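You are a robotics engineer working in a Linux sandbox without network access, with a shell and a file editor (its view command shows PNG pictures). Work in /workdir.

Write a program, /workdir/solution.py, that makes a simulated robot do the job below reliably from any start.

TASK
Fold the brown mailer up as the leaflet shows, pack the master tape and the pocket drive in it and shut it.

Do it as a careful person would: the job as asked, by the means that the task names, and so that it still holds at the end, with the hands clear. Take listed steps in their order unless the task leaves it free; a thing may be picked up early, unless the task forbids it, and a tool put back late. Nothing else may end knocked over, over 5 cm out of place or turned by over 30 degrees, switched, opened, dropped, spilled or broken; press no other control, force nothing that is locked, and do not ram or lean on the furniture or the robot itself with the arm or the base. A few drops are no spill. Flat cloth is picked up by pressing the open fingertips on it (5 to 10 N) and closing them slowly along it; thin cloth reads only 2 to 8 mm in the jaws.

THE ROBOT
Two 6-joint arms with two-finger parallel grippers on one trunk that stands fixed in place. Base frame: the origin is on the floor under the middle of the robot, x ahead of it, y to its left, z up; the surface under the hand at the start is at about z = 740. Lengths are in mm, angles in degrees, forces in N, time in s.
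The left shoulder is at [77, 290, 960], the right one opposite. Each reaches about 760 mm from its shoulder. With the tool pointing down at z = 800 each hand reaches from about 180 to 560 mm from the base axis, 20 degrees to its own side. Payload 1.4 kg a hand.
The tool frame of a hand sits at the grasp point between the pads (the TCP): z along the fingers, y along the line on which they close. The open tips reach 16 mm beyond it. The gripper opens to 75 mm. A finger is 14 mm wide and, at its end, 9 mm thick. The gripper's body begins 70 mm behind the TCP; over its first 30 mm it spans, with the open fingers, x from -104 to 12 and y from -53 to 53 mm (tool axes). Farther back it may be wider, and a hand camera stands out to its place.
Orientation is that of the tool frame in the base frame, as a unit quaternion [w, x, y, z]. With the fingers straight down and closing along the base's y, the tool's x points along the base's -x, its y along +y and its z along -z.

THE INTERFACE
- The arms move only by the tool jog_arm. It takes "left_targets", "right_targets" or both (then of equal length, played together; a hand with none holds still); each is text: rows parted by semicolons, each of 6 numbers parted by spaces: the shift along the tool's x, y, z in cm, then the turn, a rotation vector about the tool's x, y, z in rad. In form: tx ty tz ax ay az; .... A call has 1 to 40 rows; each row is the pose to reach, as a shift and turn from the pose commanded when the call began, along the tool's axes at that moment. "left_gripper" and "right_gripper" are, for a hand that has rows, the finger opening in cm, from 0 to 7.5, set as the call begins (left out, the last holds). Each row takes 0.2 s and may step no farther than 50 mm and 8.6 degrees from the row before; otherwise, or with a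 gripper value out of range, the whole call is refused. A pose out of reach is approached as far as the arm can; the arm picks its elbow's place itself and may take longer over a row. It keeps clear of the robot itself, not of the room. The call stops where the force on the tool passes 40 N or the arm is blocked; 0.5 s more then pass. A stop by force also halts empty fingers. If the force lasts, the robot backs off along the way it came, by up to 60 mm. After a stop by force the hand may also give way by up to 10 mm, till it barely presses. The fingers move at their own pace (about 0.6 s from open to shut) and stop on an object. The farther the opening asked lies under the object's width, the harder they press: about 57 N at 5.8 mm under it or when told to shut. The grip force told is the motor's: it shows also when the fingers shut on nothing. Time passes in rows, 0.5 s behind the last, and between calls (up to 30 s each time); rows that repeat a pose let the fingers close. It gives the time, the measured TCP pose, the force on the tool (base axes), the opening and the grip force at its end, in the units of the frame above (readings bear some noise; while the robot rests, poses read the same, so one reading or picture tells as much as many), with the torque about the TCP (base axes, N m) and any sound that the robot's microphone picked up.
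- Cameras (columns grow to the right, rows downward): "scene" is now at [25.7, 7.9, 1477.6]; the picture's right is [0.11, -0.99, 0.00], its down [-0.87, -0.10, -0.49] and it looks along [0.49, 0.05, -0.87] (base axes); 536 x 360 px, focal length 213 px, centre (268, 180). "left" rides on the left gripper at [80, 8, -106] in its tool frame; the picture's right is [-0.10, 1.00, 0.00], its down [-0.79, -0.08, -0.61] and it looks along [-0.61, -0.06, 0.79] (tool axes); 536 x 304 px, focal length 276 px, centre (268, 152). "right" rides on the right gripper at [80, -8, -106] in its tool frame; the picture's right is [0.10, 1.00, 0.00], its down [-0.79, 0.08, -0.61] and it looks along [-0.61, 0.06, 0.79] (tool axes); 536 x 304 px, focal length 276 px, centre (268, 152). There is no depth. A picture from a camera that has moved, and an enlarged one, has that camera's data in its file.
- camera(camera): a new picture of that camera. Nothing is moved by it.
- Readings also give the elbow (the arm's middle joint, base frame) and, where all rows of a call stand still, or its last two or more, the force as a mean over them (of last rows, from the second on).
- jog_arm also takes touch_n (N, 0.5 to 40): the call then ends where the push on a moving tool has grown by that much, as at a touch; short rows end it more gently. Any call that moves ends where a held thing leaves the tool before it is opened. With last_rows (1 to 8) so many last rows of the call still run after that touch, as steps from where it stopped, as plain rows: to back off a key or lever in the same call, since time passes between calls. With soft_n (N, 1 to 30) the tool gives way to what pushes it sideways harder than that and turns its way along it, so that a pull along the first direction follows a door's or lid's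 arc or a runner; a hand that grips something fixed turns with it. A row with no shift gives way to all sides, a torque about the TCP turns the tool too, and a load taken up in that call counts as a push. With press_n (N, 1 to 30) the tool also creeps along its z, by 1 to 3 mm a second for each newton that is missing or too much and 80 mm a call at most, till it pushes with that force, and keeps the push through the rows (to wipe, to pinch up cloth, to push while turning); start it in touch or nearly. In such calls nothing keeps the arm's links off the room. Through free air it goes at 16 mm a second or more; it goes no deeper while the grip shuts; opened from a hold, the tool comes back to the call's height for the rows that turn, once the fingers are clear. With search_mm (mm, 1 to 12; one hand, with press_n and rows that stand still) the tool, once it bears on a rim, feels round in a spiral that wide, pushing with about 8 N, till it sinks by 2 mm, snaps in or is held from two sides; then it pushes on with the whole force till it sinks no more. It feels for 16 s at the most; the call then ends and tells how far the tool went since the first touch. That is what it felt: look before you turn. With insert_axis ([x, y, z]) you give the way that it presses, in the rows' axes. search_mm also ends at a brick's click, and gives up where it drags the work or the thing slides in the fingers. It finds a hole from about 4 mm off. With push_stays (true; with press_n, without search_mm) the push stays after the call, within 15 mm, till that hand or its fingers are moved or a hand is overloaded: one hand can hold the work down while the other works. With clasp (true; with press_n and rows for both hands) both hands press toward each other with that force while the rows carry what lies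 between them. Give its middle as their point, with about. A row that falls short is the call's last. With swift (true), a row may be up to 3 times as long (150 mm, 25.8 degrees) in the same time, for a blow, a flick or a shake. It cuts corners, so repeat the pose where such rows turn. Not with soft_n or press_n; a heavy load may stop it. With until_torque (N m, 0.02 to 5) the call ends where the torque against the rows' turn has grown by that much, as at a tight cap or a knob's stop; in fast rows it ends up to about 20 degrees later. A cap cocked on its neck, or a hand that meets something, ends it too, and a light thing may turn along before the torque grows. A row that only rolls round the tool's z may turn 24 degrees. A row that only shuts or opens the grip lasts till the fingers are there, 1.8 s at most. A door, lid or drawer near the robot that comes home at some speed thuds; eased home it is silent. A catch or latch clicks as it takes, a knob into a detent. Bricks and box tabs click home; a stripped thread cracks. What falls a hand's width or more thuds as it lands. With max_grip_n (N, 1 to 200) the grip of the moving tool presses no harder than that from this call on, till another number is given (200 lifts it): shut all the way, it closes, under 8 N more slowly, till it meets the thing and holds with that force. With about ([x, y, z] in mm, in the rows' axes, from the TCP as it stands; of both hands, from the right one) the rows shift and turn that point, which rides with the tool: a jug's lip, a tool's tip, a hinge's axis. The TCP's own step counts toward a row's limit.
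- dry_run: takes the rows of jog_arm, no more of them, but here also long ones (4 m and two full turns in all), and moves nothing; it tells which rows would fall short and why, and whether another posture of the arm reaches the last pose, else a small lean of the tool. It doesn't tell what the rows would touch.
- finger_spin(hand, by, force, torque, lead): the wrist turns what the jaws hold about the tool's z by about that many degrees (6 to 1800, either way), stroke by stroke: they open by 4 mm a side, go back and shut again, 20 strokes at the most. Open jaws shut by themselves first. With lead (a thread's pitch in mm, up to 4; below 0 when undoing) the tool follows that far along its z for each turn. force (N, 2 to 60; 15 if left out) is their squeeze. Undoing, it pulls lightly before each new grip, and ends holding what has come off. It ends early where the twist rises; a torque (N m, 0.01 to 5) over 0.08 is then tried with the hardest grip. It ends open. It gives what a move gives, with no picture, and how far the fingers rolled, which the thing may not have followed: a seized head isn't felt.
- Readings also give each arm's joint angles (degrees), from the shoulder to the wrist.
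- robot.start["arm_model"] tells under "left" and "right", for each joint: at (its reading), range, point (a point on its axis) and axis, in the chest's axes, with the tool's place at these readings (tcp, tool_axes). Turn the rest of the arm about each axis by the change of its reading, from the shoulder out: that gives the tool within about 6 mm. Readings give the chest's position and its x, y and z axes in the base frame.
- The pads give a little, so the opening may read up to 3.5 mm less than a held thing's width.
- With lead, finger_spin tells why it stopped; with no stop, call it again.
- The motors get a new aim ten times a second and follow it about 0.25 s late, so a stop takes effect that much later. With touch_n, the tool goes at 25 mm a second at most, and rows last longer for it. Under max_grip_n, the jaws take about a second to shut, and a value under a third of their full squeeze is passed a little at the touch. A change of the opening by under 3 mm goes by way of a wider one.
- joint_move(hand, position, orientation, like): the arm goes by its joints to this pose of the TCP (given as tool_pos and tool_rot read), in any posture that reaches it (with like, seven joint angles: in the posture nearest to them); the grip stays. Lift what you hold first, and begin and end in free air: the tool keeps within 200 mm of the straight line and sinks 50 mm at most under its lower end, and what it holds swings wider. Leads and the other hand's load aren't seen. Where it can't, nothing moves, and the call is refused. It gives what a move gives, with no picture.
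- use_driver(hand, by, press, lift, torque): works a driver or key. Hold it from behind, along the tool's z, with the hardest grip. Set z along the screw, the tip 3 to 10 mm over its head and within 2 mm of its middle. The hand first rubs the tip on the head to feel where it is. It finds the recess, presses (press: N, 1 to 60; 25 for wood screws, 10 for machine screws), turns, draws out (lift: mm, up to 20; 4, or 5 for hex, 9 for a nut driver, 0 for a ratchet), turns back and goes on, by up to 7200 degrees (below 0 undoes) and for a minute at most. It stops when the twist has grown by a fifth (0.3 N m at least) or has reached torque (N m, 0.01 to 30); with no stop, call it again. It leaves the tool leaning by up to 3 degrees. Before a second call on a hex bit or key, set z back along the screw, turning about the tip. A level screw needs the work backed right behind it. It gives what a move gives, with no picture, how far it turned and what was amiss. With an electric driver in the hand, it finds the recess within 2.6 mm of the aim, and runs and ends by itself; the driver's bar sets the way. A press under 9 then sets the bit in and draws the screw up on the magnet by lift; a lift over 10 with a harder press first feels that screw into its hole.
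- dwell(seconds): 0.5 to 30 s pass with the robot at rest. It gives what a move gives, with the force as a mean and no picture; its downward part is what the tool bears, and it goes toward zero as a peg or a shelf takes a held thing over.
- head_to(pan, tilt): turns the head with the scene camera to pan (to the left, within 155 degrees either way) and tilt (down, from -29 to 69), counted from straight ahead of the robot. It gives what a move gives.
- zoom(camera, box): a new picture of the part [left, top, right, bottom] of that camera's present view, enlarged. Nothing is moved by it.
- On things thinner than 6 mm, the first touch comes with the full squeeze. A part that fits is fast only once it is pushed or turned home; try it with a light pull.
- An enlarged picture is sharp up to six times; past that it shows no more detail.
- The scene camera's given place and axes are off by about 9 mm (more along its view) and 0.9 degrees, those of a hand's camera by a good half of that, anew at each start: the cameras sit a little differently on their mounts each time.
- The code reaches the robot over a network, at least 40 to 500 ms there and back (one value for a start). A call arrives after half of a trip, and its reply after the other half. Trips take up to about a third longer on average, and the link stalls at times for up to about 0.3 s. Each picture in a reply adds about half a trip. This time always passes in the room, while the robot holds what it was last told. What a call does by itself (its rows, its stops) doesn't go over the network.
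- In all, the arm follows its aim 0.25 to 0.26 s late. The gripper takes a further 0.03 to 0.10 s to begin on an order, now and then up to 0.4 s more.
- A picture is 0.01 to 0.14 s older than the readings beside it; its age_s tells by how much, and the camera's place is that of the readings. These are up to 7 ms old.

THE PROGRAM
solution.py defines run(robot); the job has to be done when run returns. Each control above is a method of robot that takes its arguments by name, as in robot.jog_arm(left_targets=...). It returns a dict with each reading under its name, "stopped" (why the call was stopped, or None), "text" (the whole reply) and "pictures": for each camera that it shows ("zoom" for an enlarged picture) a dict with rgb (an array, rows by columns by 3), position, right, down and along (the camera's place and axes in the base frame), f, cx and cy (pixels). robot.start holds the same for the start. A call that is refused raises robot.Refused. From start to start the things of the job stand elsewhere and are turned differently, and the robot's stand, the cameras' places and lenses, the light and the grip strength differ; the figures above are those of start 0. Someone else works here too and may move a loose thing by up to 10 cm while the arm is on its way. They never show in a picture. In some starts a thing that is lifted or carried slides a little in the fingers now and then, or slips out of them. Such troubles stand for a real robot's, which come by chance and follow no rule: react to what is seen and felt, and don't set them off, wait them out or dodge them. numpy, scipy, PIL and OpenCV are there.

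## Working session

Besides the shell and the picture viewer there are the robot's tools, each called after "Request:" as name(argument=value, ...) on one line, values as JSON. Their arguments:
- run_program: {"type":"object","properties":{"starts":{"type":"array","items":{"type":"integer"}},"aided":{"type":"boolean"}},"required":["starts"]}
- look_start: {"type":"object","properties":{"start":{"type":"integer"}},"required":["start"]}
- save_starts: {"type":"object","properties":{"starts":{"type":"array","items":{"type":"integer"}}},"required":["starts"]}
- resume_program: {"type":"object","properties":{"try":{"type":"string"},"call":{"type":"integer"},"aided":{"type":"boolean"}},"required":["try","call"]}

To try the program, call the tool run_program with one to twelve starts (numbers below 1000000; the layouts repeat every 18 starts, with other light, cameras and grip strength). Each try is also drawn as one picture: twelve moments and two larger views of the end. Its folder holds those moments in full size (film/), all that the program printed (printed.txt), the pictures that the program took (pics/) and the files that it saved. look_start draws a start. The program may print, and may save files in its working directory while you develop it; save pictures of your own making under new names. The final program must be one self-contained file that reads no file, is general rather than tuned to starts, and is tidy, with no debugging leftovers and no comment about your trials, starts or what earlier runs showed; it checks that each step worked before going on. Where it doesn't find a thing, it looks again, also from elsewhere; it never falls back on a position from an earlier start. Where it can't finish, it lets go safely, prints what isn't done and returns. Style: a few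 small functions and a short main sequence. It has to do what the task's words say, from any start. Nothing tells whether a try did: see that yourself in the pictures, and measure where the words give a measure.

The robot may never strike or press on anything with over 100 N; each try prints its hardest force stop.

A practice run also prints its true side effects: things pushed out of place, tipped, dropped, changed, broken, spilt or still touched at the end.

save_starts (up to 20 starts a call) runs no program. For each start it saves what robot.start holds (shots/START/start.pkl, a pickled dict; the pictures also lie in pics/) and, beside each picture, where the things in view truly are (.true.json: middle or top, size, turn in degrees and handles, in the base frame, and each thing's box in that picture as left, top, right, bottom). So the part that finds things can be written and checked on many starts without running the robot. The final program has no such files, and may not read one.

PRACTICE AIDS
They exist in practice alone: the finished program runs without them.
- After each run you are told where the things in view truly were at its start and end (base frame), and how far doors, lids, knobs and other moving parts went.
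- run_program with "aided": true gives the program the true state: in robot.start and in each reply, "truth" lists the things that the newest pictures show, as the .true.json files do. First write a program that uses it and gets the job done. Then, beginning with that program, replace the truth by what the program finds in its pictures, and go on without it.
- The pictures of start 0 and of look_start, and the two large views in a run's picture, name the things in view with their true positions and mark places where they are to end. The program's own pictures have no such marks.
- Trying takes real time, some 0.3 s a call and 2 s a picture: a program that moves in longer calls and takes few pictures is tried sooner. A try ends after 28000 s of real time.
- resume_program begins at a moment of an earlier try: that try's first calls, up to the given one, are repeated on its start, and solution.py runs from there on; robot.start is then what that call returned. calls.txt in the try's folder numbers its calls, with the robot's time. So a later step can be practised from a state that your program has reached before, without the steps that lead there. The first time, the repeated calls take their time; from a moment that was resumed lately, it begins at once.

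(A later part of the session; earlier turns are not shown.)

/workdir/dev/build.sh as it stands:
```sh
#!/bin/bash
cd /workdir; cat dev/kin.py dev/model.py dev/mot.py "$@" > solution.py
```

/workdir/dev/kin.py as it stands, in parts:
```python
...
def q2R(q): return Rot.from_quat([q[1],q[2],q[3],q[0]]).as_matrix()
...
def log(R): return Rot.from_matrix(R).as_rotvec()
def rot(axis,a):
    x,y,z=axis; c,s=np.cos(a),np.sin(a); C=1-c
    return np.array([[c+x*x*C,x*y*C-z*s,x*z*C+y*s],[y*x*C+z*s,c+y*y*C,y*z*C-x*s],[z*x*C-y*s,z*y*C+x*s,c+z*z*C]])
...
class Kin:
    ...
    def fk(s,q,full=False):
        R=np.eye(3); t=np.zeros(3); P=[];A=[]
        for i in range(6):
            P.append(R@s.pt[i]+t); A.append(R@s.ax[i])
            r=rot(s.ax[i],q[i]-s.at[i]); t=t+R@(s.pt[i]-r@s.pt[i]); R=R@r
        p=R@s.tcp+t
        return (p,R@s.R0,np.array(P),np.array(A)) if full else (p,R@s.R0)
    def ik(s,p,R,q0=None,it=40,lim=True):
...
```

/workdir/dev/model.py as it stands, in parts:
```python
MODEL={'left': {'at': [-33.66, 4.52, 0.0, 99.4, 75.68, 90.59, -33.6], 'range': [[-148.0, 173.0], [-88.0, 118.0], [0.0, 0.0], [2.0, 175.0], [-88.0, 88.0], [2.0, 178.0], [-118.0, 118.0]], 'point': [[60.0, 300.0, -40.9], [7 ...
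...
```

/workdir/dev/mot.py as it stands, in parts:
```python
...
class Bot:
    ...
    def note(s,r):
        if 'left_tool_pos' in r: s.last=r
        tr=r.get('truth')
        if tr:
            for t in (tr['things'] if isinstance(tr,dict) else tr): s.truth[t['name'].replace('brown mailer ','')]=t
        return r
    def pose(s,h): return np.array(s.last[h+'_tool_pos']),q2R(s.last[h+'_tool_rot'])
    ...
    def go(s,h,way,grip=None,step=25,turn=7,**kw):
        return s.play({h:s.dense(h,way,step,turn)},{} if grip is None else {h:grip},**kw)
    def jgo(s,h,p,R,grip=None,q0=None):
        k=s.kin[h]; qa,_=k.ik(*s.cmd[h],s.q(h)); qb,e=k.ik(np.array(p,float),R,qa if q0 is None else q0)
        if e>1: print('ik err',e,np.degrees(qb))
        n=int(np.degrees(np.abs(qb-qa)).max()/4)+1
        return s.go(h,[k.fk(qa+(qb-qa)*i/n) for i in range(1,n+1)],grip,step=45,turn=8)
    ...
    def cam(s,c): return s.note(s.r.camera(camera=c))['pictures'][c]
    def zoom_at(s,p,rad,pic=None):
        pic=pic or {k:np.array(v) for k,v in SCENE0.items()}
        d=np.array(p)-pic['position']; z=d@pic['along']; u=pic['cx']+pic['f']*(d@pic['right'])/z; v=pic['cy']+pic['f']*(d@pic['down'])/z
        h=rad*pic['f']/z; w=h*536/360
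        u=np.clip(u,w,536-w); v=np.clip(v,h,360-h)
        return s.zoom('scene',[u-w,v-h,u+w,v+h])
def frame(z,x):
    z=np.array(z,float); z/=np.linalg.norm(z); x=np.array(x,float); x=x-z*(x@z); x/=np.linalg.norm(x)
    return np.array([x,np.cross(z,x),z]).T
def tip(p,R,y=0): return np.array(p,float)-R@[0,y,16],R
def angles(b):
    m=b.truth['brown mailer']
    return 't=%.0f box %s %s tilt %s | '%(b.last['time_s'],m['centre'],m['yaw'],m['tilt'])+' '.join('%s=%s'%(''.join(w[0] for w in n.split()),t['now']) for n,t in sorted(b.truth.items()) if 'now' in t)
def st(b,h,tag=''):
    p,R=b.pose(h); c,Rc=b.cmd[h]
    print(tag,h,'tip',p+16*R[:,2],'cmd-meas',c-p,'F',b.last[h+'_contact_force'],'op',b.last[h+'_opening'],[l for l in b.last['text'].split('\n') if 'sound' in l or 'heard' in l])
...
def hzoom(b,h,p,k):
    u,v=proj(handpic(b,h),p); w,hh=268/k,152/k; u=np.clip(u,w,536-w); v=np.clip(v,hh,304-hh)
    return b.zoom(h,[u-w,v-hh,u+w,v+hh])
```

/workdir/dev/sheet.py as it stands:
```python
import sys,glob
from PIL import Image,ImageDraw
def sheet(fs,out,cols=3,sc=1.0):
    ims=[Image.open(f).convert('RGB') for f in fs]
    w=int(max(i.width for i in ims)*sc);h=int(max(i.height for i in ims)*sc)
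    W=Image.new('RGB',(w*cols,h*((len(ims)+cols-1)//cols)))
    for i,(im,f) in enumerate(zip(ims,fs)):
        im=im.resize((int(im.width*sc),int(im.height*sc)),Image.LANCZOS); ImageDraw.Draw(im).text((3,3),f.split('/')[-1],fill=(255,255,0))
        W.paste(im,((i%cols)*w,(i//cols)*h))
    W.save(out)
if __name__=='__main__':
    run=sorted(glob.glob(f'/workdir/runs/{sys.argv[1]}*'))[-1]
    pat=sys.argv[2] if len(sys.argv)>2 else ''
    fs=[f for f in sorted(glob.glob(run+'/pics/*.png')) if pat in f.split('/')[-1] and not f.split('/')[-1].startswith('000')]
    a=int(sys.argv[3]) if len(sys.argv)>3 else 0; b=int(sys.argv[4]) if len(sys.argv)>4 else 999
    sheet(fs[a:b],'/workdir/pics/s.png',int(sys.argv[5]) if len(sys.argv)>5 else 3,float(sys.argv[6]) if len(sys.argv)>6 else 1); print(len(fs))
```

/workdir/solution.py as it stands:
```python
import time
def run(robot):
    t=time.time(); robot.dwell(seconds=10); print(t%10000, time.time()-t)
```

Request:
run_program(starts=[0,1,2,3,4,5])

```text
start 0: the program ran to its end; ended at 11 s after 1 calls; force stops 0; side effects: none; picture: runs/014_start0/film.png
truly, at the start (base frame, mm): brown mailer middle [476.0, 83.0, 742.0], turned -16.0 degrees; master tape middle [398.0, -150.0, 748.0], turned 117.0 degrees; brown mailer inside top [477.0, 87.0, 743.0], turned -16.0 degrees; pocket drive middle [524.0, -165.0, 748.0], turned 25.0 degrees; brown mailer left inner wall middle [302.0, 131.0, 742.0], turned to -0.0 degrees (shut 90.0, open 0.0); brown mailer left wall top middle [333.0, 123.0, 742.0], turned to -0.0 degrees (shut 90.0, open 0.0); brown mailer left outer wall middle [366.0, 114.0, 742.0], turned to -0.0 degrees (shut 90.0, open 0.0); brown mailer left back ear middle [399.0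, 188.0, 742.0], turned to -0.0 degrees (shut 90.0, open 0.0); brown mailer left front ear middle [355.0, 33.0, 742.0], turned to -0.0 degrees (shut 90.0, open 0.0); brown mailer left lid wing middle [429.0, 265.0, 742.0], turned to -0.0 degrees (shut 90.0, open 0.0); brown mailer back wall middle [498.0, 162.0, 742.0], turned to -0.0 degrees (shut 90.0, open 0.0); brown mailer front wall middle [454.0, 4.0, 742.0], turned to -0.0 degrees (shut 90.0, open 0.0); brown mailer lid middle [519.0, 239.0, 742.0], turned to 0.0 degrees (shut 90.0, open 0.0); brown mailer right front ear middle [553.0, -22.0, 742.0], turned to -0.0 degrees (shut 90.0, open 0.0); brown mailer right back ear middle [596.0, 133.0, 742.0], turned to -0.0 degrees (shut 90.0, open 0.0); brown mailer tuck flap middle [540.0, 313.0, 741.0], turned to 0.0 degrees (shut 90.0, open 0.0)
truly, at the end (base frame, mm): brown mailer middle [476.0, 83.0, 742.0], turned -16.0 degrees; master tape middle [398.0, -150.0, 748.0], turned 117.0 degrees; brown mailer inside top [477.0, 87.0, 743.0], turned -16.0 degrees; pocket drive middle [524.0, -165.0, 748.0], turned 25.0 degrees; brown mailer left inner wall middle [302.0, 131.0, 742.0], turned to -0.0 degrees (shut 90.0, open 0.0); brown mailer left wall top middle [333.0, 123.0, 742.0], turned to -0.0 degrees (shut 90.0, open 0.0); brown mailer left outer wall middle [366.0, 114.0, 742.0], turned to -0.0 degrees (shut 90.0, open 0.0); brown mailer left back ear middle [399.0, 188.0, 742.0], turned to -0.0 degrees (shut 90.0, open 0.0); brown mailer left front ear middle [355.0, 33.0, 742.0], turned to -0.0 degrees (shut 90.0, open 0.0); brown mailer left lid wing middle [429.0, 265.0, 742.0], turned to -0.0 degrees (shut 90.0, open 0.0); brown mailer back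 wall middle [498.0, 162.0, 742.0], turned to -0.0 degrees (shut 90.0, open 0.0); brown mailer front wall middle [454.0, 4.0, 742.0], turned to -0.0 degrees (shut 90.0, open 0.0); brown mailer lid middle [519.0, 239.0, 742.0], turned to 0.0 degrees (shut 90.0, open 0.0); brown mailer right front ear middle [553.0, -22.0, 742.0], turned to -0.0 degrees (shut 90.0, open 0.0); brown mailer right back ear middle [596.0, 133.0, 742.0], turned to -0.0 degrees (shut 90.0, open 0.0); brown mailer tuck flap middle [540.0, 313.0, 741.0], turned to 0.0 degrees (shut 90.0, open 0.0)
truly, parts that move: brown mailer left inner wall turns from 90 (shut) to 0 (open) degrees: -0 at the start, -0 to -0 on the way, -0 at the end; brown mailer left wall top turns from 90 (shut) to 0 (open) degrees: -0 at the start, -0 to -0 on the way, -0 at the end; brown mailer left outer wall turns from 90 (shut) to 0 (open) degrees: -0 at the start, -0 to -0 on the way, -0 at the end; brown mailer left back ear turns from 90 (shut) to 0 (open) degrees: -0 at the start, -0 to -0 on the way, -0 at the end; brown mailer left front ear turns from 90 (shut) to 0 (open) degrees: -0 at the start, -0 to -0 on the way, -0 at the end; brown mailer left lid wing turns from 90 (shut) to 0 (open) degrees: -0 at the start, -0 to -0 on the way, -0 at the end; brown mailer back wall turns from 90 (shut) to 0 (open) degrees: -0 at the start, -0 to -0 on the way, -0 at the end; brown mailer front wall turns from 90 (shut) to 0 (open) degrees: -0 at the start, -0 to -0 on the way, -0 at the end
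3107.350016117096 6.540164470672607

start 1: the program ran to its end; ended at 11 s after 1 calls; force stops 0; side effects: none; picture: runs/014_start1/film.png
truly, at the start (base frame, mm): brown mailer middle [296.0, 113.0, 742.0], turned 178.0 degrees; master tape middle [210.0, -247.0, 748.0], turned 146.0 degrees; brown mailer inside top [296.0, 109.0, 743.0], turned 178.0 degrees; pocket drive middle [340.0, -332.0, 748.0], turned -95.0 degrees; brown mailer back wall middle [293.0, 31.0, 742.0], turned to -0.1 degrees (shut 90.0, open 0.0); brown mailer left back ear middle [396.0, 29.0, 742.0], turned to -0.0 degrees (shut 90.0, open 0.0); brown mailer left outer wall middle [410.0, 109.0, 742.0], turned to -0.0 degrees (shut 90.0, open 0.0); brown mailer front wall middle [299.0, 195.0, 742.0], turned to -0.0 degrees (shut 90.0, open 0.0); brown mailer left wall top middle [444.0, 107.0, 742.0], turned to -0.0 degrees (shut 90.0, open 0.0); brown mailer lid middle [290.0, -49.0, 742.0], turned to -0.0 degrees (shut 90.0, open 0.0); brown mailer left front ear middle [402.0, 190.0, 742.0], turned to -0.0 degrees (shut 90.0, open 0.0); brown mailer right back ear middle [191.0, 36.0, 742.0], turned to -0.0 degrees (shut 90.0, open 0.0); brown mailer right outer wall middle [182.0, 117.0, 742.0], turned to -0.0 degrees (shut 90.0, open 0.0); brown mailer left lid wing middle [384.0, -53.0, 742.0], turned to -0.0 degrees (shut 90.0, open 0.0); brown mailer left inner wall middle [477.0, 106.0, 742.0], turned to -0.0 degrees (shut 90.0, open 0.0); brown mailer right front ear middle [197.0, 197.0, 742.0], turned to -0.0 degrees (shut 90.0, open 0.0)
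truly, at the end (base frame, mm): brown mailer middle [296.0, 113.0, 742.0], turned 178.0 degrees; master tape middle [210.0, -247.0, 748.0], turned 146.0 degrees; brown mailer inside top [296.0, 109.0, 743.0], turned 178.0 degrees; pocket drive middle [340.0, -332.0, 748.0], turned -95.0 degrees; brown mailer back wall middle [293.0, 31.0, 742.0], turned to -0.1 degrees (shut 90.0, open 0.0); brown mailer left back ear middle [396.0, 29.0, 742.0], turned to -0.0 degrees (shut 90.0, open 0.0); brown mailer left outer wall middle [410.0, 109.0, 742.0], turned to -0.0 degrees (shut 90.0, open 0.0); brown mailer front wall middle [299.0, 195.0, 742.0], turned to -0.0 degrees (shut 90.0, open 0.0); brown mailer left wall top middle [444.0, 107.0, 742.0], turned to -0.0 degrees (shut 90.0, open 0.0); brown mailer lid middle [290.0, -49.0, 742.0], turned to -0.0 degrees (shut 90.0, open 0.0); brown mailer left front ear middle [402.0, 190.0, 742.0], turned to -0.0 degrees (shut 90.0, open 0.0); brown mailer right back ear middle [191.0, 36.0, 742.0], turned to -0.0 degrees (shut 90.0, open 0.0); brown mailer right outer wall middle [182.0, 117.0, 742.0], turned to -0.0 degrees (shut 90.0, open 0.0); brown mailer left lid wing middle [384.0, -53.0, 742.0], turned to -0.0 degrees (shut 90.0, open 0.0); brown mailer left inner wall middle [477.0, 106.0, 742.0], turned to -0.0 degrees (shut 90.0, open 0.0); brown mailer right front ear middle [197.0, 197.0, 742.0], turned to -0.0 degrees (shut 90.0, open 0.0)
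truly, parts that move: brown mailer back wall turns from 90 (shut) to 0 (open) degrees: -0.1 at the start, -0.1 to -0.1 on the way, -0.1 at the end; brown mailer left back ear turns from 90 (shut) to 0 (open) degrees: -0 at the start, -0 to -0 on the way, -0 at the end; brown mailer left outer wall turns from 90 (shut) to 0 (open) degrees: -0 at the start, -0 to -0 on the way, -0 at the end; brown mailer front wall turns from 90 (shut) to 0 (open) degrees: -0 at the start, -0 to -0 on the way, -0 at the end; brown mailer left wall top turns from 90 (shut) to 0 (open) degrees: -0 at the start, -0 to -0 on the way, -0 at the end; brown mailer lid turns from 90 (shut) to 0 (open) degrees: -0 at the start, -0 to -0 on the way, -0 at the end; brown mailer left front ear turns from 90 (shut) to 0 (open) degrees: -0 at the start, -0 to -0 on the way, -0 at the end; brown mailer right back ear turns from 90 (shut) to 0 (open) degrees: -0 at the start, -0 to -0 on the way, -0 at the end
3106.5174691677094 6.72939395904541

start 2: the program ran to its end; ended at 11 s after 1 calls; force stops 0; side effects: none; picture: runs/014_start2/film.png
truly, at the start (base frame, mm): brown mailer middle [425.0, 170.0, 742.0], turned -146.0 degrees; master tape middle [354.0, -300.0, 748.0], turned 8.0 degrees; brown mailer inside top [427.0, 167.0, 743.0], turned -146.0 degrees; pocket drive middle [643.0, -224.0, 748.0], turned -132.0 degrees; brown mailer right outer wall middle [330.0, 107.0, 742.0], turned to -0.0 degrees (shut 90.0, open 0.0); brown mailer right wall top middle [302.0, 88.0, 742.0], turned to -0.0 degrees (shut 90.0, open 0.0); brown mailer right front ear middle [295.0, 180.0, 742.0], turned to -0.0 degrees (shut 90.0, open 0.0); brown mailer right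 inner wall middle [274.0, 70.0, 742.0], turned to -0.0 degrees (shut 90.0, open 0.0); brown mailer right back ear middle [384.0, 47.0, 742.0], turned to -0.0 degrees (shut 90.0, open 0.0); brown mailer front wall middle [379.0, 238.0, 742.0], turned to -0.0 degrees (shut 90.0, open 0.0); brown mailer right lid wing middle [437.0, -17.0, 742.0], turned to -0.0 degrees (shut 90.0, open 0.0); brown mailer back wall middle [470.0, 102.0, 742.0], turned to -0.1 degrees (shut 90.0, open 0.0); brown mailer lid middle [515.0, 35.0, 742.0], turned to -0.0 degrees (shut 90.0, open 0.0); brown mailer left front ear middle [465.0, 294.0, 742.0], turned to -0.0 degrees (shut 90.0, open 0.0); brown mailer left outer wall middle [519.0, 234.0, 742.0], turned to -0.0 degrees (shut 90.0, open 0.0); brown mailer tuck flap middle [558.0, -28.0, 742.0], turned to 0.0 degrees (shut 90.0, open 0.0)
truly, at the end (base frame, mm): brown mailer middle [425.0, 170.0, 742.0], turned -146.0 degrees; master tape middle [354.0, -300.0, 748.0], turned 8.0 degrees; brown mailer inside top [427.0, 167.0, 743.0], turned -146.0 degrees; pocket drive middle [643.0, -224.0, 748.0], turned -132.0 degrees; brown mailer right outer wall middle [330.0, 107.0, 742.0], turned to -0.0 degrees (shut 90.0, open 0.0); brown mailer right wall top middle [302.0, 88.0, 742.0], turned to -0.0 degrees (shut 90.0, open 0.0); brown mailer right front ear middle [295.0, 180.0, 742.0], turned to -0.0 degrees (shut 90.0, open 0.0); brown mailer right inner wall middle [274.0, 70.0, 742.0], turned to -0.0 degrees (shut 90.0, open 0.0); brown mailer right back ear middle [384.0, 47.0, 742.0], turned to -0.0 degrees (shut 90.0, open 0.0); brown mailer front wall middle [379.0, 238.0, 742.0], turned to -0.0 degrees (shut 90.0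, open 0.0); brown mailer right lid wing middle [437.0, -17.0, 742.0], turned to -0.0 degrees (shut 90.0, open 0.0); brown mailer back wall middle [470.0, 102.0, 742.0], turned to -0.1 degrees (shut 90.0, open 0.0); brown mailer lid middle [515.0, 35.0, 742.0], turned to -0.0 degrees (shut 90.0, open 0.0); brown mailer left front ear middle [465.0, 294.0, 742.0], turned to -0.0 degrees (shut 90.0, open 0.0); brown mailer left outer wall middle [519.0, 234.0, 742.0], turned to -0.0 degrees (shut 90.0, open 0.0); brown mailer tuck flap middle [558.0, -28.0, 742.0], turned to 0.0 degrees (shut 90.0, open 0.0)
truly, parts that move: brown mailer right outer wall turns from 90 (shut) to 0 (open) degrees: -0 at the start, -0 to -0 on the way, -0 at the end; brown mailer right wall top turns from 90 (shut) to 0 (open) degrees: -0 at the start, -0 to -0 on the way, -0 at the end; brown mailer right front ear turns from 90 (shut) to 0 (open) degrees: -0 at the start, -0 to -0 on the way, -0 at the end; brown mailer right inner wall turns from 90 (shut) to 0 (open) degrees: -0 at the start, -0 to -0 on the way, -0 at the end; brown mailer right back ear turns from 90 (shut) to 0 (open) degrees: -0 at the start, -0 to -0 on the way, -0 at the end; brown mailer front wall turns from 90 (shut) to 0 (open) degrees: -0 at the start, -0 to -0 on the way, -0 at the end; brown mailer right lid wing turns from 90 (shut) to 0 (open) degrees: -0 at the start, -0 to -0 on the way, -0 at the end; brown mailer back wall turns from 90 (shut) to 0 (open) degrees: -0.1 at the start, -0.1 to -0.1 on the way, -0.1 at the end
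3122.2613475322723 6.0956621170043945

start 3: the program ran to its end; ended at 11 s after 1 calls; force stops 0; side effects: none; picture: runs/014_start3/film.png
truly, at the start (base frame, mm): brown mailer middle [311.0, 96.0, 742.0], turned 54.0 degrees; master tape middle [423.0, -137.0, 748.0], turned -99.0 degrees; brown mailer inside top [308.0, 98.0, 743.0], turned 54.0 degrees; pocket drive middle [607.0, 62.0, 748.0], turned -12.0 degrees; brown mailer right back ear middle [306.0, 226.0, 742.0], turned to -0.0 degrees (shut 90.0, open 0.0); brown mailer right outer wall middle [378.0, 187.0, 742.0], turned to -0.0 degrees (shut 90.0, open 0.0); brown mailer right wall top middle [398.0, 215.0, 742.0], turned to -0.0 degrees (shut 90.0, open 0.0); brown mailer right inner wall middle [418.0, 241.0, 742.0], turned to -0.0 degrees (shut 90.0, open 0.0); brown mailer right lid wing middle [236.0, 268.0, 742.0], turned to -0.0 degrees (shut 90.0, open 0.0); brown mailer back wall middle [245.0, 144.0, 742.0], turned to -0.1 degrees (shut 90.0, open 0.0); brown mailer right front ear middle [436.0, 131.0, 742.0], turned to 0.0 degrees (shut 90.0, open 0.0); brown mailer lid middle [180.0, 192.0, 742.0], turned to -0.0 degrees (shut 90.0, open 0.0); brown mailer front wall middle [377.0, 47.0, 742.0], turned to -0.0 degrees (shut 90.0, open 0.0); mailer leaflet middle [460.0, 471.0, 873.0], turned -42.0 degrees; brown mailer left back ear middle [185.0, 60.0, 742.0], turned to -0.0 degrees (shut 90.0, open 0.0); brown mailer left outer wall middle [243.0, 4.0, 742.0], turned to -0.0 degrees (shut 90.0, open 0.0)
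truly, at the end (base frame, mm): brown mailer middle [311.0, 96.0, 742.0], turned 54.0 degrees; master tape middle [423.0, -137.0, 748.0], turned -99.0 degrees; brown mailer inside top [308.0, 98.0, 743.0], turned 54.0 degrees; pocket drive middle [607.0, 62.0, 748.0], turned -12.0 degrees; brown mailer right back ear middle [306.0, 226.0, 742.0], turned to -0.0 degrees (shut 90.0, open 0.0); brown mailer right outer wall middle [378.0, 187.0, 742.0], turned to -0.0 degrees (shut 90.0, open 0.0); brown mailer right wall top middle [398.0, 215.0, 742.0], turned to -0.0 degrees (shut 90.0, open 0.0); brown mailer right inner wall middle [418.0, 241.0, 742.0], turned to -0.0 degrees (shut 90.0, open 0.0); brown mailer right lid wing middle [236.0, 268.0, 742.0], turned to -0.0 degrees (shut 90.0, open 0.0); brown mailer back wall middle [245.0, 144.0, 742.0], turned to -0.1 degrees (shut 90.0, open 0.0); brown mailer right front ear middle [436.0, 131.0, 742.0], turned to 0.0 degrees (shut 90.0, open 0.0); brown mailer lid middle [180.0, 192.0, 742.0], turned to -0.0 degrees (shut 90.0, open 0.0); brown mailer front wall middle [377.0, 47.0, 742.0], turned to -0.0 degrees (shut 90.0, open 0.0); mailer leaflet middle [460.0, 471.0, 873.0], turned -42.0 degrees; brown mailer left back ear middle [185.0, 60.0, 742.0], turned to -0.0 degrees (shut 90.0, open 0.0); brown mailer left outer wall middle [243.0, 4.0, 742.0], turned to -0.0 degrees (shut 90.0, open 0.0)
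truly, parts that move: brown mailer right back ear turns from 90 (shut) to 0 (open) degrees: -0 at the start, -0 to -0 on the way, -0 at the end; brown mailer right outer wall turns from 90 (shut) to 0 (open) degrees: -0 at the start, -0 to -0 on the way, -0 at the end; brown mailer right wall top turns from 90 (shut) to 0 (open) degrees: -0 at the start, -0 to -0 on the way, -0 at the end; brown mailer right inner wall turns from 90 (shut) to 0 (open) degrees: -0 at the start, -0 to -0 on the way, -0 at the end; brown mailer right lid wing turns from 90 (shut) to 0 (open) degrees: -0 at the start, -0 to -0 on the way, -0 at the end; brown mailer back wall turns from 90 (shut) to 0 (open) degrees: -0.1 at the start, -0.1 to -0.1 on the way, -0.1 at the end; brown mailer right front ear turns from 90 (shut) to 0 (open) degrees: 0 at the start, 0 to 0 on the way, 0 at the end; brown mailer lid turns from 90 (shut) to 0 (open) degrees: -0 at the start, -0 to -0 on the way, -0 at the end
3106.536111354828 6.521448373794556

start 4: the program ran to its end; ended at 11 s after 1 calls; force stops 0; side effects: none; picture: runs/014_start4/film.png
truly, at the start (base frame, mm): brown mailer middle [279.0, 92.0, 741.0], turned -73.0 degrees; master tape middle [237.0, -158.0, 748.0], turned -5.0 degrees; brown mailer inside top [283.0, 93.0, 743.0], turned -73.0 degrees; pocket drive middle [297.0, -307.0, 748.0], turned -138.0 degrees; brown mailer front wall middle [201.0, 68.0, 741.0], turned to 0.0 degrees (shut 90.0, open 0.0); brown mailer right outer wall middle [312.0, -18.0, 741.0], turned to -0.0 degrees (shut 90.0, open 0.0); brown mailer right front ear middle [232.0, -30.0, 741.0], turned to -0.0 degrees (shut 90.0, open 0.0); brown mailer right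 inner wall middle [331.0, -82.0, 741.0], turned to -0.0 degrees (shut 90.0, open 0.0); brown mailer back wall middle [358.0, 115.0, 741.0], turned to -0.0 degrees (shut 90.0, open 0.0); brown mailer right wall top middle [322.0, -50.0, 741.0], turned to -0.0 degrees (shut 90.0, open 0.0); brown mailer right back ear middle [386.0, 16.0, 741.0], turned to 0.0 degrees (shut 90.0, open 0.0); brown mailer left front ear middle [173.0, 167.0, 741.0], turned to -0.0 degrees (shut 90.0, open 0.0); brown mailer left outer wall middle [247.0, 201.0, 741.0], turned to -0.0 degrees (shut 90.0, open 0.0); brown mailer left back ear middle [327.0, 213.0, 741.0], turned to 0.0 degrees (shut 90.0, open 0.0); brown mailer left wall top middle [237.0, 233.0, 741.0], turned to -0.0 degrees (shut 90.0, open 0.0); brown mailer lid middle [435.0, 138.0, 741.0], turned to -0.0 degrees (shut 90.0, open 0.0)
truly, at the end (base frame, mm): brown mailer middle [279.0, 92.0, 741.0], turned -73.0 degrees; master tape middle [237.0, -158.0, 748.0], turned -5.0 degrees; brown mailer inside top [283.0, 93.0, 743.0], turned -73.0 degrees; pocket drive middle [297.0, -307.0, 748.0], turned -138.0 degrees; brown mailer front wall middle [201.0, 68.0, 741.0], turned to 0.0 degrees (shut 90.0, open 0.0); brown mailer right outer wall middle [312.0, -18.0, 741.0], turned to -0.0 degrees (shut 90.0, open 0.0); brown mailer right front ear middle [232.0, -30.0, 741.0], turned to -0.0 degrees (shut 90.0, open 0.0); brown mailer right inner wall middle [331.0, -82.0, 741.0], turned to -0.0 degrees (shut 90.0, open 0.0); brown mailer back wall middle [358.0, 115.0, 741.0], turned to -0.0 degrees (shut 90.0, open 0.0); brown mailer right wall top middle [322.0, -50.0, 741.0], turned to -0.0 degrees (shut 90.0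, open 0.0); brown mailer right back ear middle [386.0, 16.0, 741.0], turned to 0.0 degrees (shut 90.0, open 0.0); brown mailer left front ear middle [173.0, 167.0, 741.0], turned to -0.0 degrees (shut 90.0, open 0.0); brown mailer left outer wall middle [247.0, 201.0, 741.0], turned to -0.0 degrees (shut 90.0, open 0.0); brown mailer left back ear middle [327.0, 213.0, 741.0], turned to 0.0 degrees (shut 90.0, open 0.0); brown mailer left wall top middle [237.0, 233.0, 741.0], turned to -0.0 degrees (shut 90.0, open 0.0); brown mailer lid middle [435.0, 138.0, 741.0], turned to -0.0 degrees (shut 90.0, open 0.0)
truly, parts that move: brown mailer front wall turns from 90 (shut) to 0 (open) degrees: 0 at the start, 0 to 0 on the way, 0 at the end; brown mailer right outer wall turns from 90 (shut) to 0 (open) degrees: -0 at the start, -0 to -0 on the way, -0 at the end; brown mailer right front ear turns from 90 (shut) to 0 (open) degrees: -0 at the start, -0 to -0 on the way, -0 at the end; brown mailer right inner wall turns from 90 (shut) to 0 (open) degrees: -0 at the start, -0 to -0 on the way, -0 at the end; brown mailer back wall turns from 90 (shut) to 0 (open) degrees: -0 at the start, -0 to -0 on the way, -0 at the end; brown mailer right wall top turns from 90 (shut) to 0 (open) degrees: -0 at the start, -0 to -0 on the way, -0 at the end; brown mailer right back ear turns from 90 (shut) to 0 (open) degrees: 0 at the start, 0 to 0 on the way, 0 at the end; brown mailer left front ear turns from 90 (shut) to 0 (open) degrees: -0 at the start, -0 to -0 on the way, -0 at the end
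3121.6240923404694 7.541692495346069

start 5: the program ran to its end; ended at 11 s after 1 calls; force stops 0; side effects: none; picture: runs/014_start5/film.png
truly, at the start (base frame, mm): brown mailer middle [426.0, 34.0, 741.0], turned -124.0 degrees; master tape middle [277.0, -155.0, 750.0], turned 156.0 degrees; brown mailer inside top [429.0, 31.0, 743.0], turned -124.0 degrees; pocket drive middle [412.0, -221.0, 748.0], turned 120.0 degrees; brown mailer right inner wall middle [324.0, -115.0, 741.0], turned to -0.0 degrees (shut 90.0, open 0.0); brown mailer right wall top middle [343.0, -88.0, 742.0], turned to -0.0 degrees (shut 90.0, open 0.0); brown mailer right back ear middle [435.0, -96.0, 741.0], turned to 0.0 degrees (shut 90.0, open 0.0); green synth lead middle [328.0, 512.0, 743.0]; brown mailer right lid wing middle [507.0, -136.0, 741.0], turned to 0.0 degrees (shut 90.0, open 0.0); brown mailer right outer wall middle [362.0, -60.0, 742.0], turned to 0.0 degrees (shut 90.0, open 0.0); green plug middle [423.0, 491.0, 746.0], turned -90.0 degrees; green plug middle [423.0, 533.0, 746.0], turned -90.0 degrees; red synth lead middle [328.0, 601.0, 743.0]; brown mailer right front ear middle [302.0, -5.0, 741.0], turned to -0.0 degrees (shut 90.0, open 0.0); red plug middle [423.0, 580.0, 746.0], turned -90.0 degrees; brown mailer back wall middle [494.0, -13.0, 741.0], turned to -0.0 degrees (shut 90.0, open 0.0)
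truly, at the end (base frame, mm): brown mailer middle [426.0, 34.0, 741.0], turned -124.0 degrees; master tape middle [277.0, -155.0, 750.0], turned 156.0 degrees; brown mailer inside top [429.0, 31.0, 743.0], turned -124.0 degrees; pocket drive middle [412.0, -221.0, 748.0], turned 120.0 degrees; brown mailer right inner wall middle [324.0, -115.0, 741.0], turned to -0.0 degrees (shut 90.0, open 0.0); brown mailer right wall top middle [343.0, -88.0, 742.0], turned to -0.0 degrees (shut 90.0, open 0.0); brown mailer right back ear middle [435.0, -96.0, 741.0], turned to 0.0 degrees (shut 90.0, open 0.0); green synth lead middle [328.0, 512.0, 743.0]; brown mailer right lid wing middle [507.0, -136.0, 741.0], turned to 0.0 degrees (shut 90.0, open 0.0); brown mailer right outer wall middle [362.0, -60.0, 742.0], turned to 0.0 degrees (shut 90.0, open 0.0); green plug middle [423.0, 491.0, 746.0], turned -90.0 degrees; green plug middle [423.0, 533.0, 746.0], turned -90.0 degrees; red synth lead middle [328.0, 601.0, 743.0]; brown mailer right front ear middle [302.0, -5.0, 741.0], turned to -0.0 degrees (shut 90.0, open 0.0); red plug middle [423.0, 580.0, 746.0], turned -90.0 degrees; brown mailer back wall middle [494.0, -13.0, 741.0], turned to -0.0 degrees (shut 90.0, open 0.0)
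truly, parts that move: brown mailer right inner wall turns from 90 (shut) to 0 (open) degrees: -0 at the start, -0 to -0 on the way, -0 at the end; brown mailer right wall top turns from 90 (shut) to 0 (open) degrees: -0 at the start, -0 to -0 on the way, -0 at the end; brown mailer right back ear turns from 90 (shut) to 0 (open) degrees: 0 at the start, 0 to 0 on the way, 0 at the end; brown mailer right lid wing turns from 90 (shut) to 0 (open) degrees: 0 at the start, 0 to 0 on the way, 0 at the end; brown mailer right outer wall turns from 90 (shut) to 0 (open) degrees: 0 at the start, 0 to 0 on the way, 0 at the end; brown mailer right front ear turns from 90 (shut) to 0 (open) degrees: -0 at the start, -0 to -0 on the way, -0 at the end; brown mailer back wall turns from 90 (shut) to 0 (open) degrees: -0 at the start, -0 to -0 on the way, -0 at the end
3107.7092242240906 6.377593040466309
```

```bash
cd /workdir
cat >> dev/kin.py <<'EOF'
KP=np.array([80,80,80,10,10,10.])
def jac(k,q,off):
    p,R,P,A=k.fk(q,True); return np.cross(A,p+R@off-P).T/1000
EOF
cat > dev/t4.py <<'EOF'
import json,sys,glob; sys.path.insert(0,'dev')
from kin import *
from model import MODEL
np.set_printoptions(precision=2,suppress=True,linewidth=200)
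K={h:Kin(MODEL[h]) for h in MODEL}
for l in open(glob.glob(f'runs/{sys.argv[1]}*/log.jsonl')[0]):
    d=json.loads(l); r=d['r']
    for h in d['rows']:
        k=K[h]; qm=np.radians(r[h+'_joint angles'])[J]
        q,_=k.ik(np.array(r[h+'_tool_pos']),q2R(r[h+'_tool_rot']),qm); qc,_=k.ik(np.array(d['cmd'][h][0]),np.array(d['cmd'][h][1]),qm)
        Jm=jac(k,qm,[0,0,16]); tau=KP*(qc-q); w=np.array([1,1,1,5,5,5.])
        F=np.linalg.lstsq(Jm.T*w[:,None],tau*w,rcond=None)[0]
        print(h[0],'tau',tau,'F',F,'res',tau-Jm.T@F,'read',r[h+'_contact_force'])
EOF
python3 dev/t4.py 013; MUJOCO_GL=osmesa python3 -c "
import mujoco
m=mujoco.MjModel.from_xml_string('<mujoco><worldbody><geom size=\".1\"/></worldbody></mujoco>'); r=mujoco.Renderer(m); print('ok')" 2>&1 | tail -1;  MUJOCO_GL=egl python3 -c "
import mujoco
m=mujoco.MjModel.from_xml_string('<mujoco><worldbody><geom size=\".1\"/></worldbody></mujoco>'); r=mujoco.Renderer(m); print('ok')" 2>&1 | tail -1
```

```text
l tau [-0.02  0.6  -0.48 -0.02 -0.05  0.01] F [ 0.04 -0.67 -0.42] res [-0.24  0.48 -0.49  0.02 -0.03  0.  ] read [2.3, -0.1, -0.6]
l tau [ 1.46  5.77  1.59 -0.45  1.43 -0.3 ] F [  2.24  -7.45 -15.06] res [-0.66  0.81  0.37 -0.07 -0.1   0.  ] read [-2.9, 5.0, 17.5]
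r tau [ 0.53 -0.13  0.64 -0.09  0.07  0.09] F [ 0.12  0.18 -0.73] res [ 0.5  -0.4   0.56 -0.01  0.06  0.08] read [-2.1, -1.1, 1.3]
r tau [ 1.43  1.22  0.35 -0.58 -0.46  0.23] F [-0.61  3.37 -3.89] res [ 0.11 -0.1   0.14  0.    0.02  0.07] read [-7.1, -9.5, 4.6]
r tau [ 0.25 -1.08  0.45 -0.08 -0.13  0.07] F [-0.06  0.7   1.26] res [-0.01 -0.45  0.84 -0.02  0.01  0.04] read [-0.6, -1.2, -0.5]
r tau [ 0.17 -1.01  0.06  0.02 -0.12  0.04] F [-0.19  0.42  1.72] res [-0.03 -0.24  0.45 -0.01  0.    0.02] read [-0.3, 0.2, -0.7]
r tau [ 0.19 -0.65  0.13  0.02 -0.12  0.04] F [-0.3   0.41  1.04] res [-0.04 -0.19  0.35 -0.01  0.    0.03] read [0.7, -0.2, -0.2]
r tau [ 0.05 -0.07 -0.24  0.04 -0.13  0.03] F [-0.39  0.38  0.45] res [-0.2   0.12 -0.16  0.01 -0.02  0.01] read [-1.0, -1.1, -1.4]
r tau [ 0.2   0.02  0.64 -0.02 -0.11  0.05] F [-0.46  0.45 -0.59] res [-0.1  -0.25  0.49 -0.01 -0.01  0.03] read [-3.1, -2.0, 1.0]
r tau [ 0.2   0.25  0.14 -0.   -0.1   0.03] F [-0.42  0.38 -0.52] res [-0.07  0.01  0.01  0.   -0.01  0.01] read [-3.2, -2.9, 0.0]
r tau [ 0.06  0.49 -0.21  0.03 -0.11  0.03] F [-0.47  0.34 -0.53] res [-0.22  0.23 -0.36  0.01 -0.02  0.01] read [-3.5, -2.8, -0.5]
r tau [ 0.07  0.52 -0.46 -0.01 -0.11  0.01] F [-0.37  0.42 -0.45] res [-0.21  0.32 -0.55  0.01 -0.02 -0.01] read [-8.6, -8.3, -0.3]
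r tau [-0.25 -0.38 -0.05 -0.01 -0.13 -0.03] F [-0.09  0.35  0.79] res [-0.39 -0.03  0.15 -0.01 -0.05 -0.05] read [2.8, 2.3, -0.9]
AttributeError: 'NoneType' object has no attribute 'glGetError'
AttributeError: 'NoneType' object has no attribute 'eglQueryString'
```

```bash
cd /workdir; cat >> dev/mot.py <<'EOF'
def load(b,h,pose,F,off=(0,0,16)):
    k=b.kin[h]; q,e=k.ik(np.array(pose[0],float),pose[1],b.q(h))
    return k.fk(q+jac(k,q,np.array(off,float)).T@np.array(F,float)/KP)
def force(b,h,off=(0,0,16)):
    k=b.kin[h]; q,_=k.ik(*b.pose(h),b.q(h)); qc,_=k.ik(*b.cmd[h],q); w=np.array([1,1,1,6,6,6.])
    return np.linalg.lstsq(jac(k,q,np.array(off,float)).T*w[:,None],KP*(qc-q)*w,rcond=None)[0]
EOF
cat > dev/e7.py <<'EOF'
def run(robot):
    b=Bot(robot)
    B=rot(Z,np.radians(4.4)); o=np.array([436,99,740.])
    W=lambda x,y,z: o+B@[x,y,z]
    RL=frame(B@[0,-0.9,-1],-X)
    RR=frame(B@[0,0,-1],-X)
    T=lambda y,z,R=RR: tip(W(-45,y,z),R,7)
    P=tip(W(-45,-15,4),RL)
    b.jgo('left',*tip(W(-45,-15,50),RL),0); b.go('left',[tip(W(-45,-15,10),RL),P,P,load(b,'left',P,[0,0,-22])],step=15); st(b,'left'); print(force(b,'left'))
    b.jgo('right',*T(-128,30),0)
    b.go('right',[T(-128,-2),T(-128,-2),T(-112,-2),load(b,'right',T(-108,2),B@[0,7,-1])],step=15); b.cam('scene')
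    def rep(tag):
        p,R=b.pose('right'); F=B.T@force(b,'right'); th=np.radians(b.truth['front wall']['now']+b.truth['brown mailer']['tilt'])
        print(tag,'finger',B.T@(p+R@[0,7,16]-o),'F',F,'M %.0f'%(61*(F[1]*np.sin(th)+F[2]*np.cos(th))),'L',B.T@force(b,'left'),angles(b)[:62])
    rep(0)
    def at(a,Ft=4,Fr=7):
        r=np.radians(a); e=np.array([0,-np.cos(r),np.sin(r)]); n=np.array([0,np.sin(r),np.cos(r)])
        c=np.array([0,-49,1.5])+e*59
        return load(b,'right',T(c[1],c[2]),B@(n*Ft-e*Fr))
    for a,Ft in ((3,2),(8,4),(15,4),(25,4),(35,4),(50,4),(65,4),(80,4),(90,4)):
        b.go('right',[at(a,Ft,7 if a<60 else 3)],step=8); rep(a)
        if a in (35,65,90): hzoom(b,'right',b.pose('right')[0],1.5)
    for Ft in (2,0): b.go('right',[at(80,Ft,1)],step=8); rep(Ft)
    b.go('right',[T(-125,50)],step=15); rep('away')
    b.note(robot.dwell(seconds=3)); rep('away')
    b.zoom_at(W(0,-60,0),105)
EOF
dev/build.sh dev/e7.py
```

```text
(no output)
```

Request:
run_program(starts=[7], aided=true)

```text
start 7: the program ran to its end; ended at 31 s after 22 calls; force stops 0; side effects: mailer is still touched; picture: runs/015_start7/film.png
truly, at the start (base frame, mm): brown mailer middle [436.0, 99.0, 742.0], turned 4.0 degrees; master tape middle [427.0, -185.0, 748.0], turned 63.0 degrees; brown mailer inside top [436.0, 103.0, 743.0], turned 4.0 degrees; pocket drive middle [292.0, -99.0, 748.0], turned -133.0 degrees; green synth lead middle [328.0, 462.0, 743.0]; red synth lead middle [328.0, 551.0, 743.0]; brown mailer left front ear middle [340.0, 11.0, 742.0], turned to -0.0 degrees (shut 90.0, open 0.0); green plug middle [423.0, 483.0, 746.0], turned -90.0 degrees; green plug middle [423.0, 441.0, 746.0], turned -90.0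 degrees; red plug middle [423.0, 530.0, 746.0], turned -90.0 degrees; red plug middle [423.0, 572.0, 746.0], turned -90.0 degrees; brown mailer tuck flap middle [418.0, 337.0, 741.0], turned to 0.0 degrees (shut 90.0, open 0.0); brown mailer front wall middle [442.0, 18.0, 742.0], turned to -0.0 degrees (shut 90.0, open 0.0); white plug middle [424.0, 619.0, 746.0], turned -90.0 degrees; brown mailer left wall top middle [289.0, 88.0, 742.0], turned to -0.0 degrees (shut 90.0, open 0.0); brown mailer left lid wing middle [330.0, 254.0, 742.0], turned to -0.0 degrees (shut 90.0, open 0.0)
truly, at the end (base frame, mm): brown mailer middle [436.0, 99.0, 741.0], turned 4.0 degrees; master tape middle [427.0, -185.0, 748.0], turned 63.0 degrees; brown mailer inside top [436.0, 103.0, 743.0], turned 4.0 degrees; pocket drive middle [292.0, -99.0, 748.0], turned -133.0 degrees; brown mailer left outer wall middle [322.0, 90.0, 741.0], turned to 0.0 degrees (shut 90.0, open 0.0); brown mailer front wall middle [441.0, 27.0, 763.0], turned to 46.8 degrees (shut 90.0, open 0.0); brown mailer left front ear middle [339.0, 20.0, 763.0], turned to 0.0 degrees (shut 90.0, open 0.0); brown mailer back wall middle [430.0, 181.0, 741.0], turned to 0.0 degrees (shut 90.0, open 0.0); brown mailer left back ear middle [328.0, 171.0, 742.0], turned to 0.0 degrees (shut 90.0, open 0.0); brown mailer left wall top middle [289.0, 88.0, 742.0], turned to -0.0 degrees (shut 90.0, open 0.0); brown mailer left inner wall middle [256.0, 85.0, 742.0], turned to -0.0 degrees (shut 90.0, open 0.0); brown mailer right outer wall middle [550.0, 107.0, 742.0], turned to 0.0 degrees (shut 90.0, open 0.0); brown mailer right front ear middle [544.0, 35.0, 763.0], turned to 0.0 degrees (shut 90.0, open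 0.0); brown mailer right back ear middle [532.0, 187.0, 742.0], turned to 0.0 degrees (shut 90.0, open 0.0); brown mailer lid middle [424.0, 261.0, 742.0], turned to -0.0 degrees (shut 90.0, open 0.0); brown mailer left lid wing middle [330.0, 254.0, 742.0], turned to 0.0 degrees (shut 90.0, open 0.0)
truly, parts that move: brown mailer left front ear turns from 90 (shut) to 0 (open) degrees: -0 at the start, -0 to -0 on the way, 0 at the end; brown mailer tuck flap turns from 90 (shut) to 0 (open) degrees: 0 at the start, 0 to 0 on the way, 0 at the end; brown mailer front wall turns from 90 (shut) to 0 (open) degrees: -0 at the start, -0 to 93.5 on the way, 46.8 at the end; brown mailer left wall top turns from 90 (shut) to 0 (open) degrees: -0 at the start, -0 to -0 on the way, -0 at the end; brown mailer left lid wing turns from 90 (shut) to 0 (open) degrees: -0 at the start, -0 to -0 on the way, 0 at the end; brown mailer left outer wall turns from 90 (shut) to 0 (open) degrees: -0 at the start, -0 to -0 on the way, 0 at the end; brown mailer back wall turns from 90 (shut) to 0 (open) degrees: -0 at the start, -0 to -0 on the way, 0 at the end; brown mailer left back ear turns from 90 (shut) to 0 (open) degrees: -0 at the start, -0 to -0 on the way, 0 at the end
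 left tip [392.1  83.3 741.5] cmd-meas [-36.3  46.8 -64.6] F [1.0, -0.3, 22.7] op 0.0 []
[ -0.1  -0.7 -21.5]
0 finger [ -44.  -106.4    2.3] F [-0.1  6.3 -0.8] M -50 L [ -0.1  -1.1 -21.8] t=13 box [436.0, 98.0, 741.0] 4.0 tilt 0 | bw=0.0 fw=0.0 lbe=0
3 finger [ -43.5 -106.     5.6] F [0.1 6.5 1.4] M 102 L [ -0.1  -1.1 -21.8] t=14 box [436.0, 99.0, 741.0] 4.0 tilt 0 | bw=0.0 fw=2.5 lbe=0
8 finger [ -43.7 -105.3   10.2] F [0.2 7.  2.8] M 219 L [ -0.1  -1.1 -21.8] t=15 box [436.0, 99.0, 741.0] 4.0 tilt 0 | bw=0.0 fw=6.8 lbe=0
15 finger [ -43.5 -104.7   14.6] F [-0.1  7.2  2.9] M 257 L [ -0.1  -1.1 -21.8] t=16 box [436.0, 99.0, 741.0] 4.0 tilt 0 | bw=0.0 fw=10.7 lbe=
25 finger [ -43.9 -103.5   20.9] F [-0.1  7.8  2.5] M 288 L [ -0.1  -1.1 -21.9] t=17 box [436.0, 99.0, 741.0] 4.0 tilt 0 | bw=0.0 fw=17.2 lbe=
35 finger [ -44.  -100.1   28.5] F [-0.   8.   1.4] M 284 L [ -0.1  -1.1 -21.9] t=18 box [436.0, 99.0, 741.0] 4.0 tilt 0 | bw=0.0 fw=25.3 lbe=
50 finger [-44.4 -91.4  42.9] F [-0.3  8.2 -1.7] M 253 L [ -0.1  -1.1 -21.9] t=19 box [436.0, 99.0, 741.0] 4.0 tilt 0 | bw=0.0 fw=41.7 lbe=
65 finger [-44.1 -77.3  56.1] F [-0.2  5.8 -1.6] M 259 L [ -0.1  -1.2 -21.9] t=20 box [436.0, 99.0, 741.0] 4.0 tilt 0 | bw=0.0 fw=60.6 lbe=
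80 finger [-44.  -58.1  63.3] F [-0.4  4.7 -3.3] M 248 L [ -0.1  -1.1 -21.9] t=22 box [436.0, 99.0, 741.0] 4.0 tilt 0 | bw=0.0 fw=79.6 lbe=
90 finger [-44.2 -43.5  64.8] F [-0.6  3.2 -3.6] M 209 L [ -0.1  -1.1 -21.9] t=23 box [436.0, 99.0, 741.0] 4.0 tilt 0 | bw=0.0 fw=93.5 lbe=
2 finger [-42.5 -52.1  64.6] F [-0.   1.4 -1.9] M -3 L [ -0.1  -1.1 -21.9] t=24 box [436.0, 99.0, 741.0] 4.0 tilt 0 | bw=0.0 fw=51.8 lbe=
0 finger [-45.3 -58.3  58.4] F [ 0.2  0.  -0.7] M -26 L [ -0.1  -1.1 -21.9] t=25 box [436.0, 99.0, 741.0] 4.0 tilt 0 | bw=0.0 fw=46.8 lbe=
away finger [ -46.3 -123.8   48.2] F [0.6 0.1 0.3] M 17 L [ -0.2  -1.1 -21.9] t=27 box [436.0, 99.0, 741.0] 4.0 tilt 0 | bw=0.0 fw=46.8 lbe=
away finger [ -46.4 -123.9   48.1] F [0.6 0.1 0.4] M 19 L [ -0.2  -1.  -21.9] t=31 box [436.0, 99.0, 741.0] 4.0 tilt 0 | bw=0.0 fw=46.8 lbe=
```

```bash
cd /workdir; python3 dev/sheet.py 015 "" 0 99 3;  head -5 runs/015*/printed.txt | cut -c1-200
```

```text
5
 left tip [392.1  83.3 741.5] cmd-meas [-36.3  46.8 -64.6] F [1.0, -0.3, 22.7] op 0.0 []
[ -0.1  -0.7 -21.5]
0 finger [ -44.  -106.4    2.3] F [-0.1  6.3 -0.8] M -50 L [ -0.1  -1.1 -21.8] t=13 box [436.0, 98.0, 741.0] 4.0 tilt 0 | bw=0.0 fw=0.0 lbe=0
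3 finger [ -43.5 -106.     5.6] F [0.1 6.5 1.4] M 102 L [ -0.1  -1.1 -21.8] t=14 box [436.0, 99.0, 741.0] 4.0 tilt 0 | bw=0.0 fw=2.5 lbe=0
8 finger [ -43.7 -105.3   10.2] F [0.2 7.  2.8] M 219 L [ -0.1  -1.1 -21.8] t=15 box [436.0, 99.0, 741.0] 4.0 tilt 0 | bw=0.0 fw=6.8 lbe=0
```

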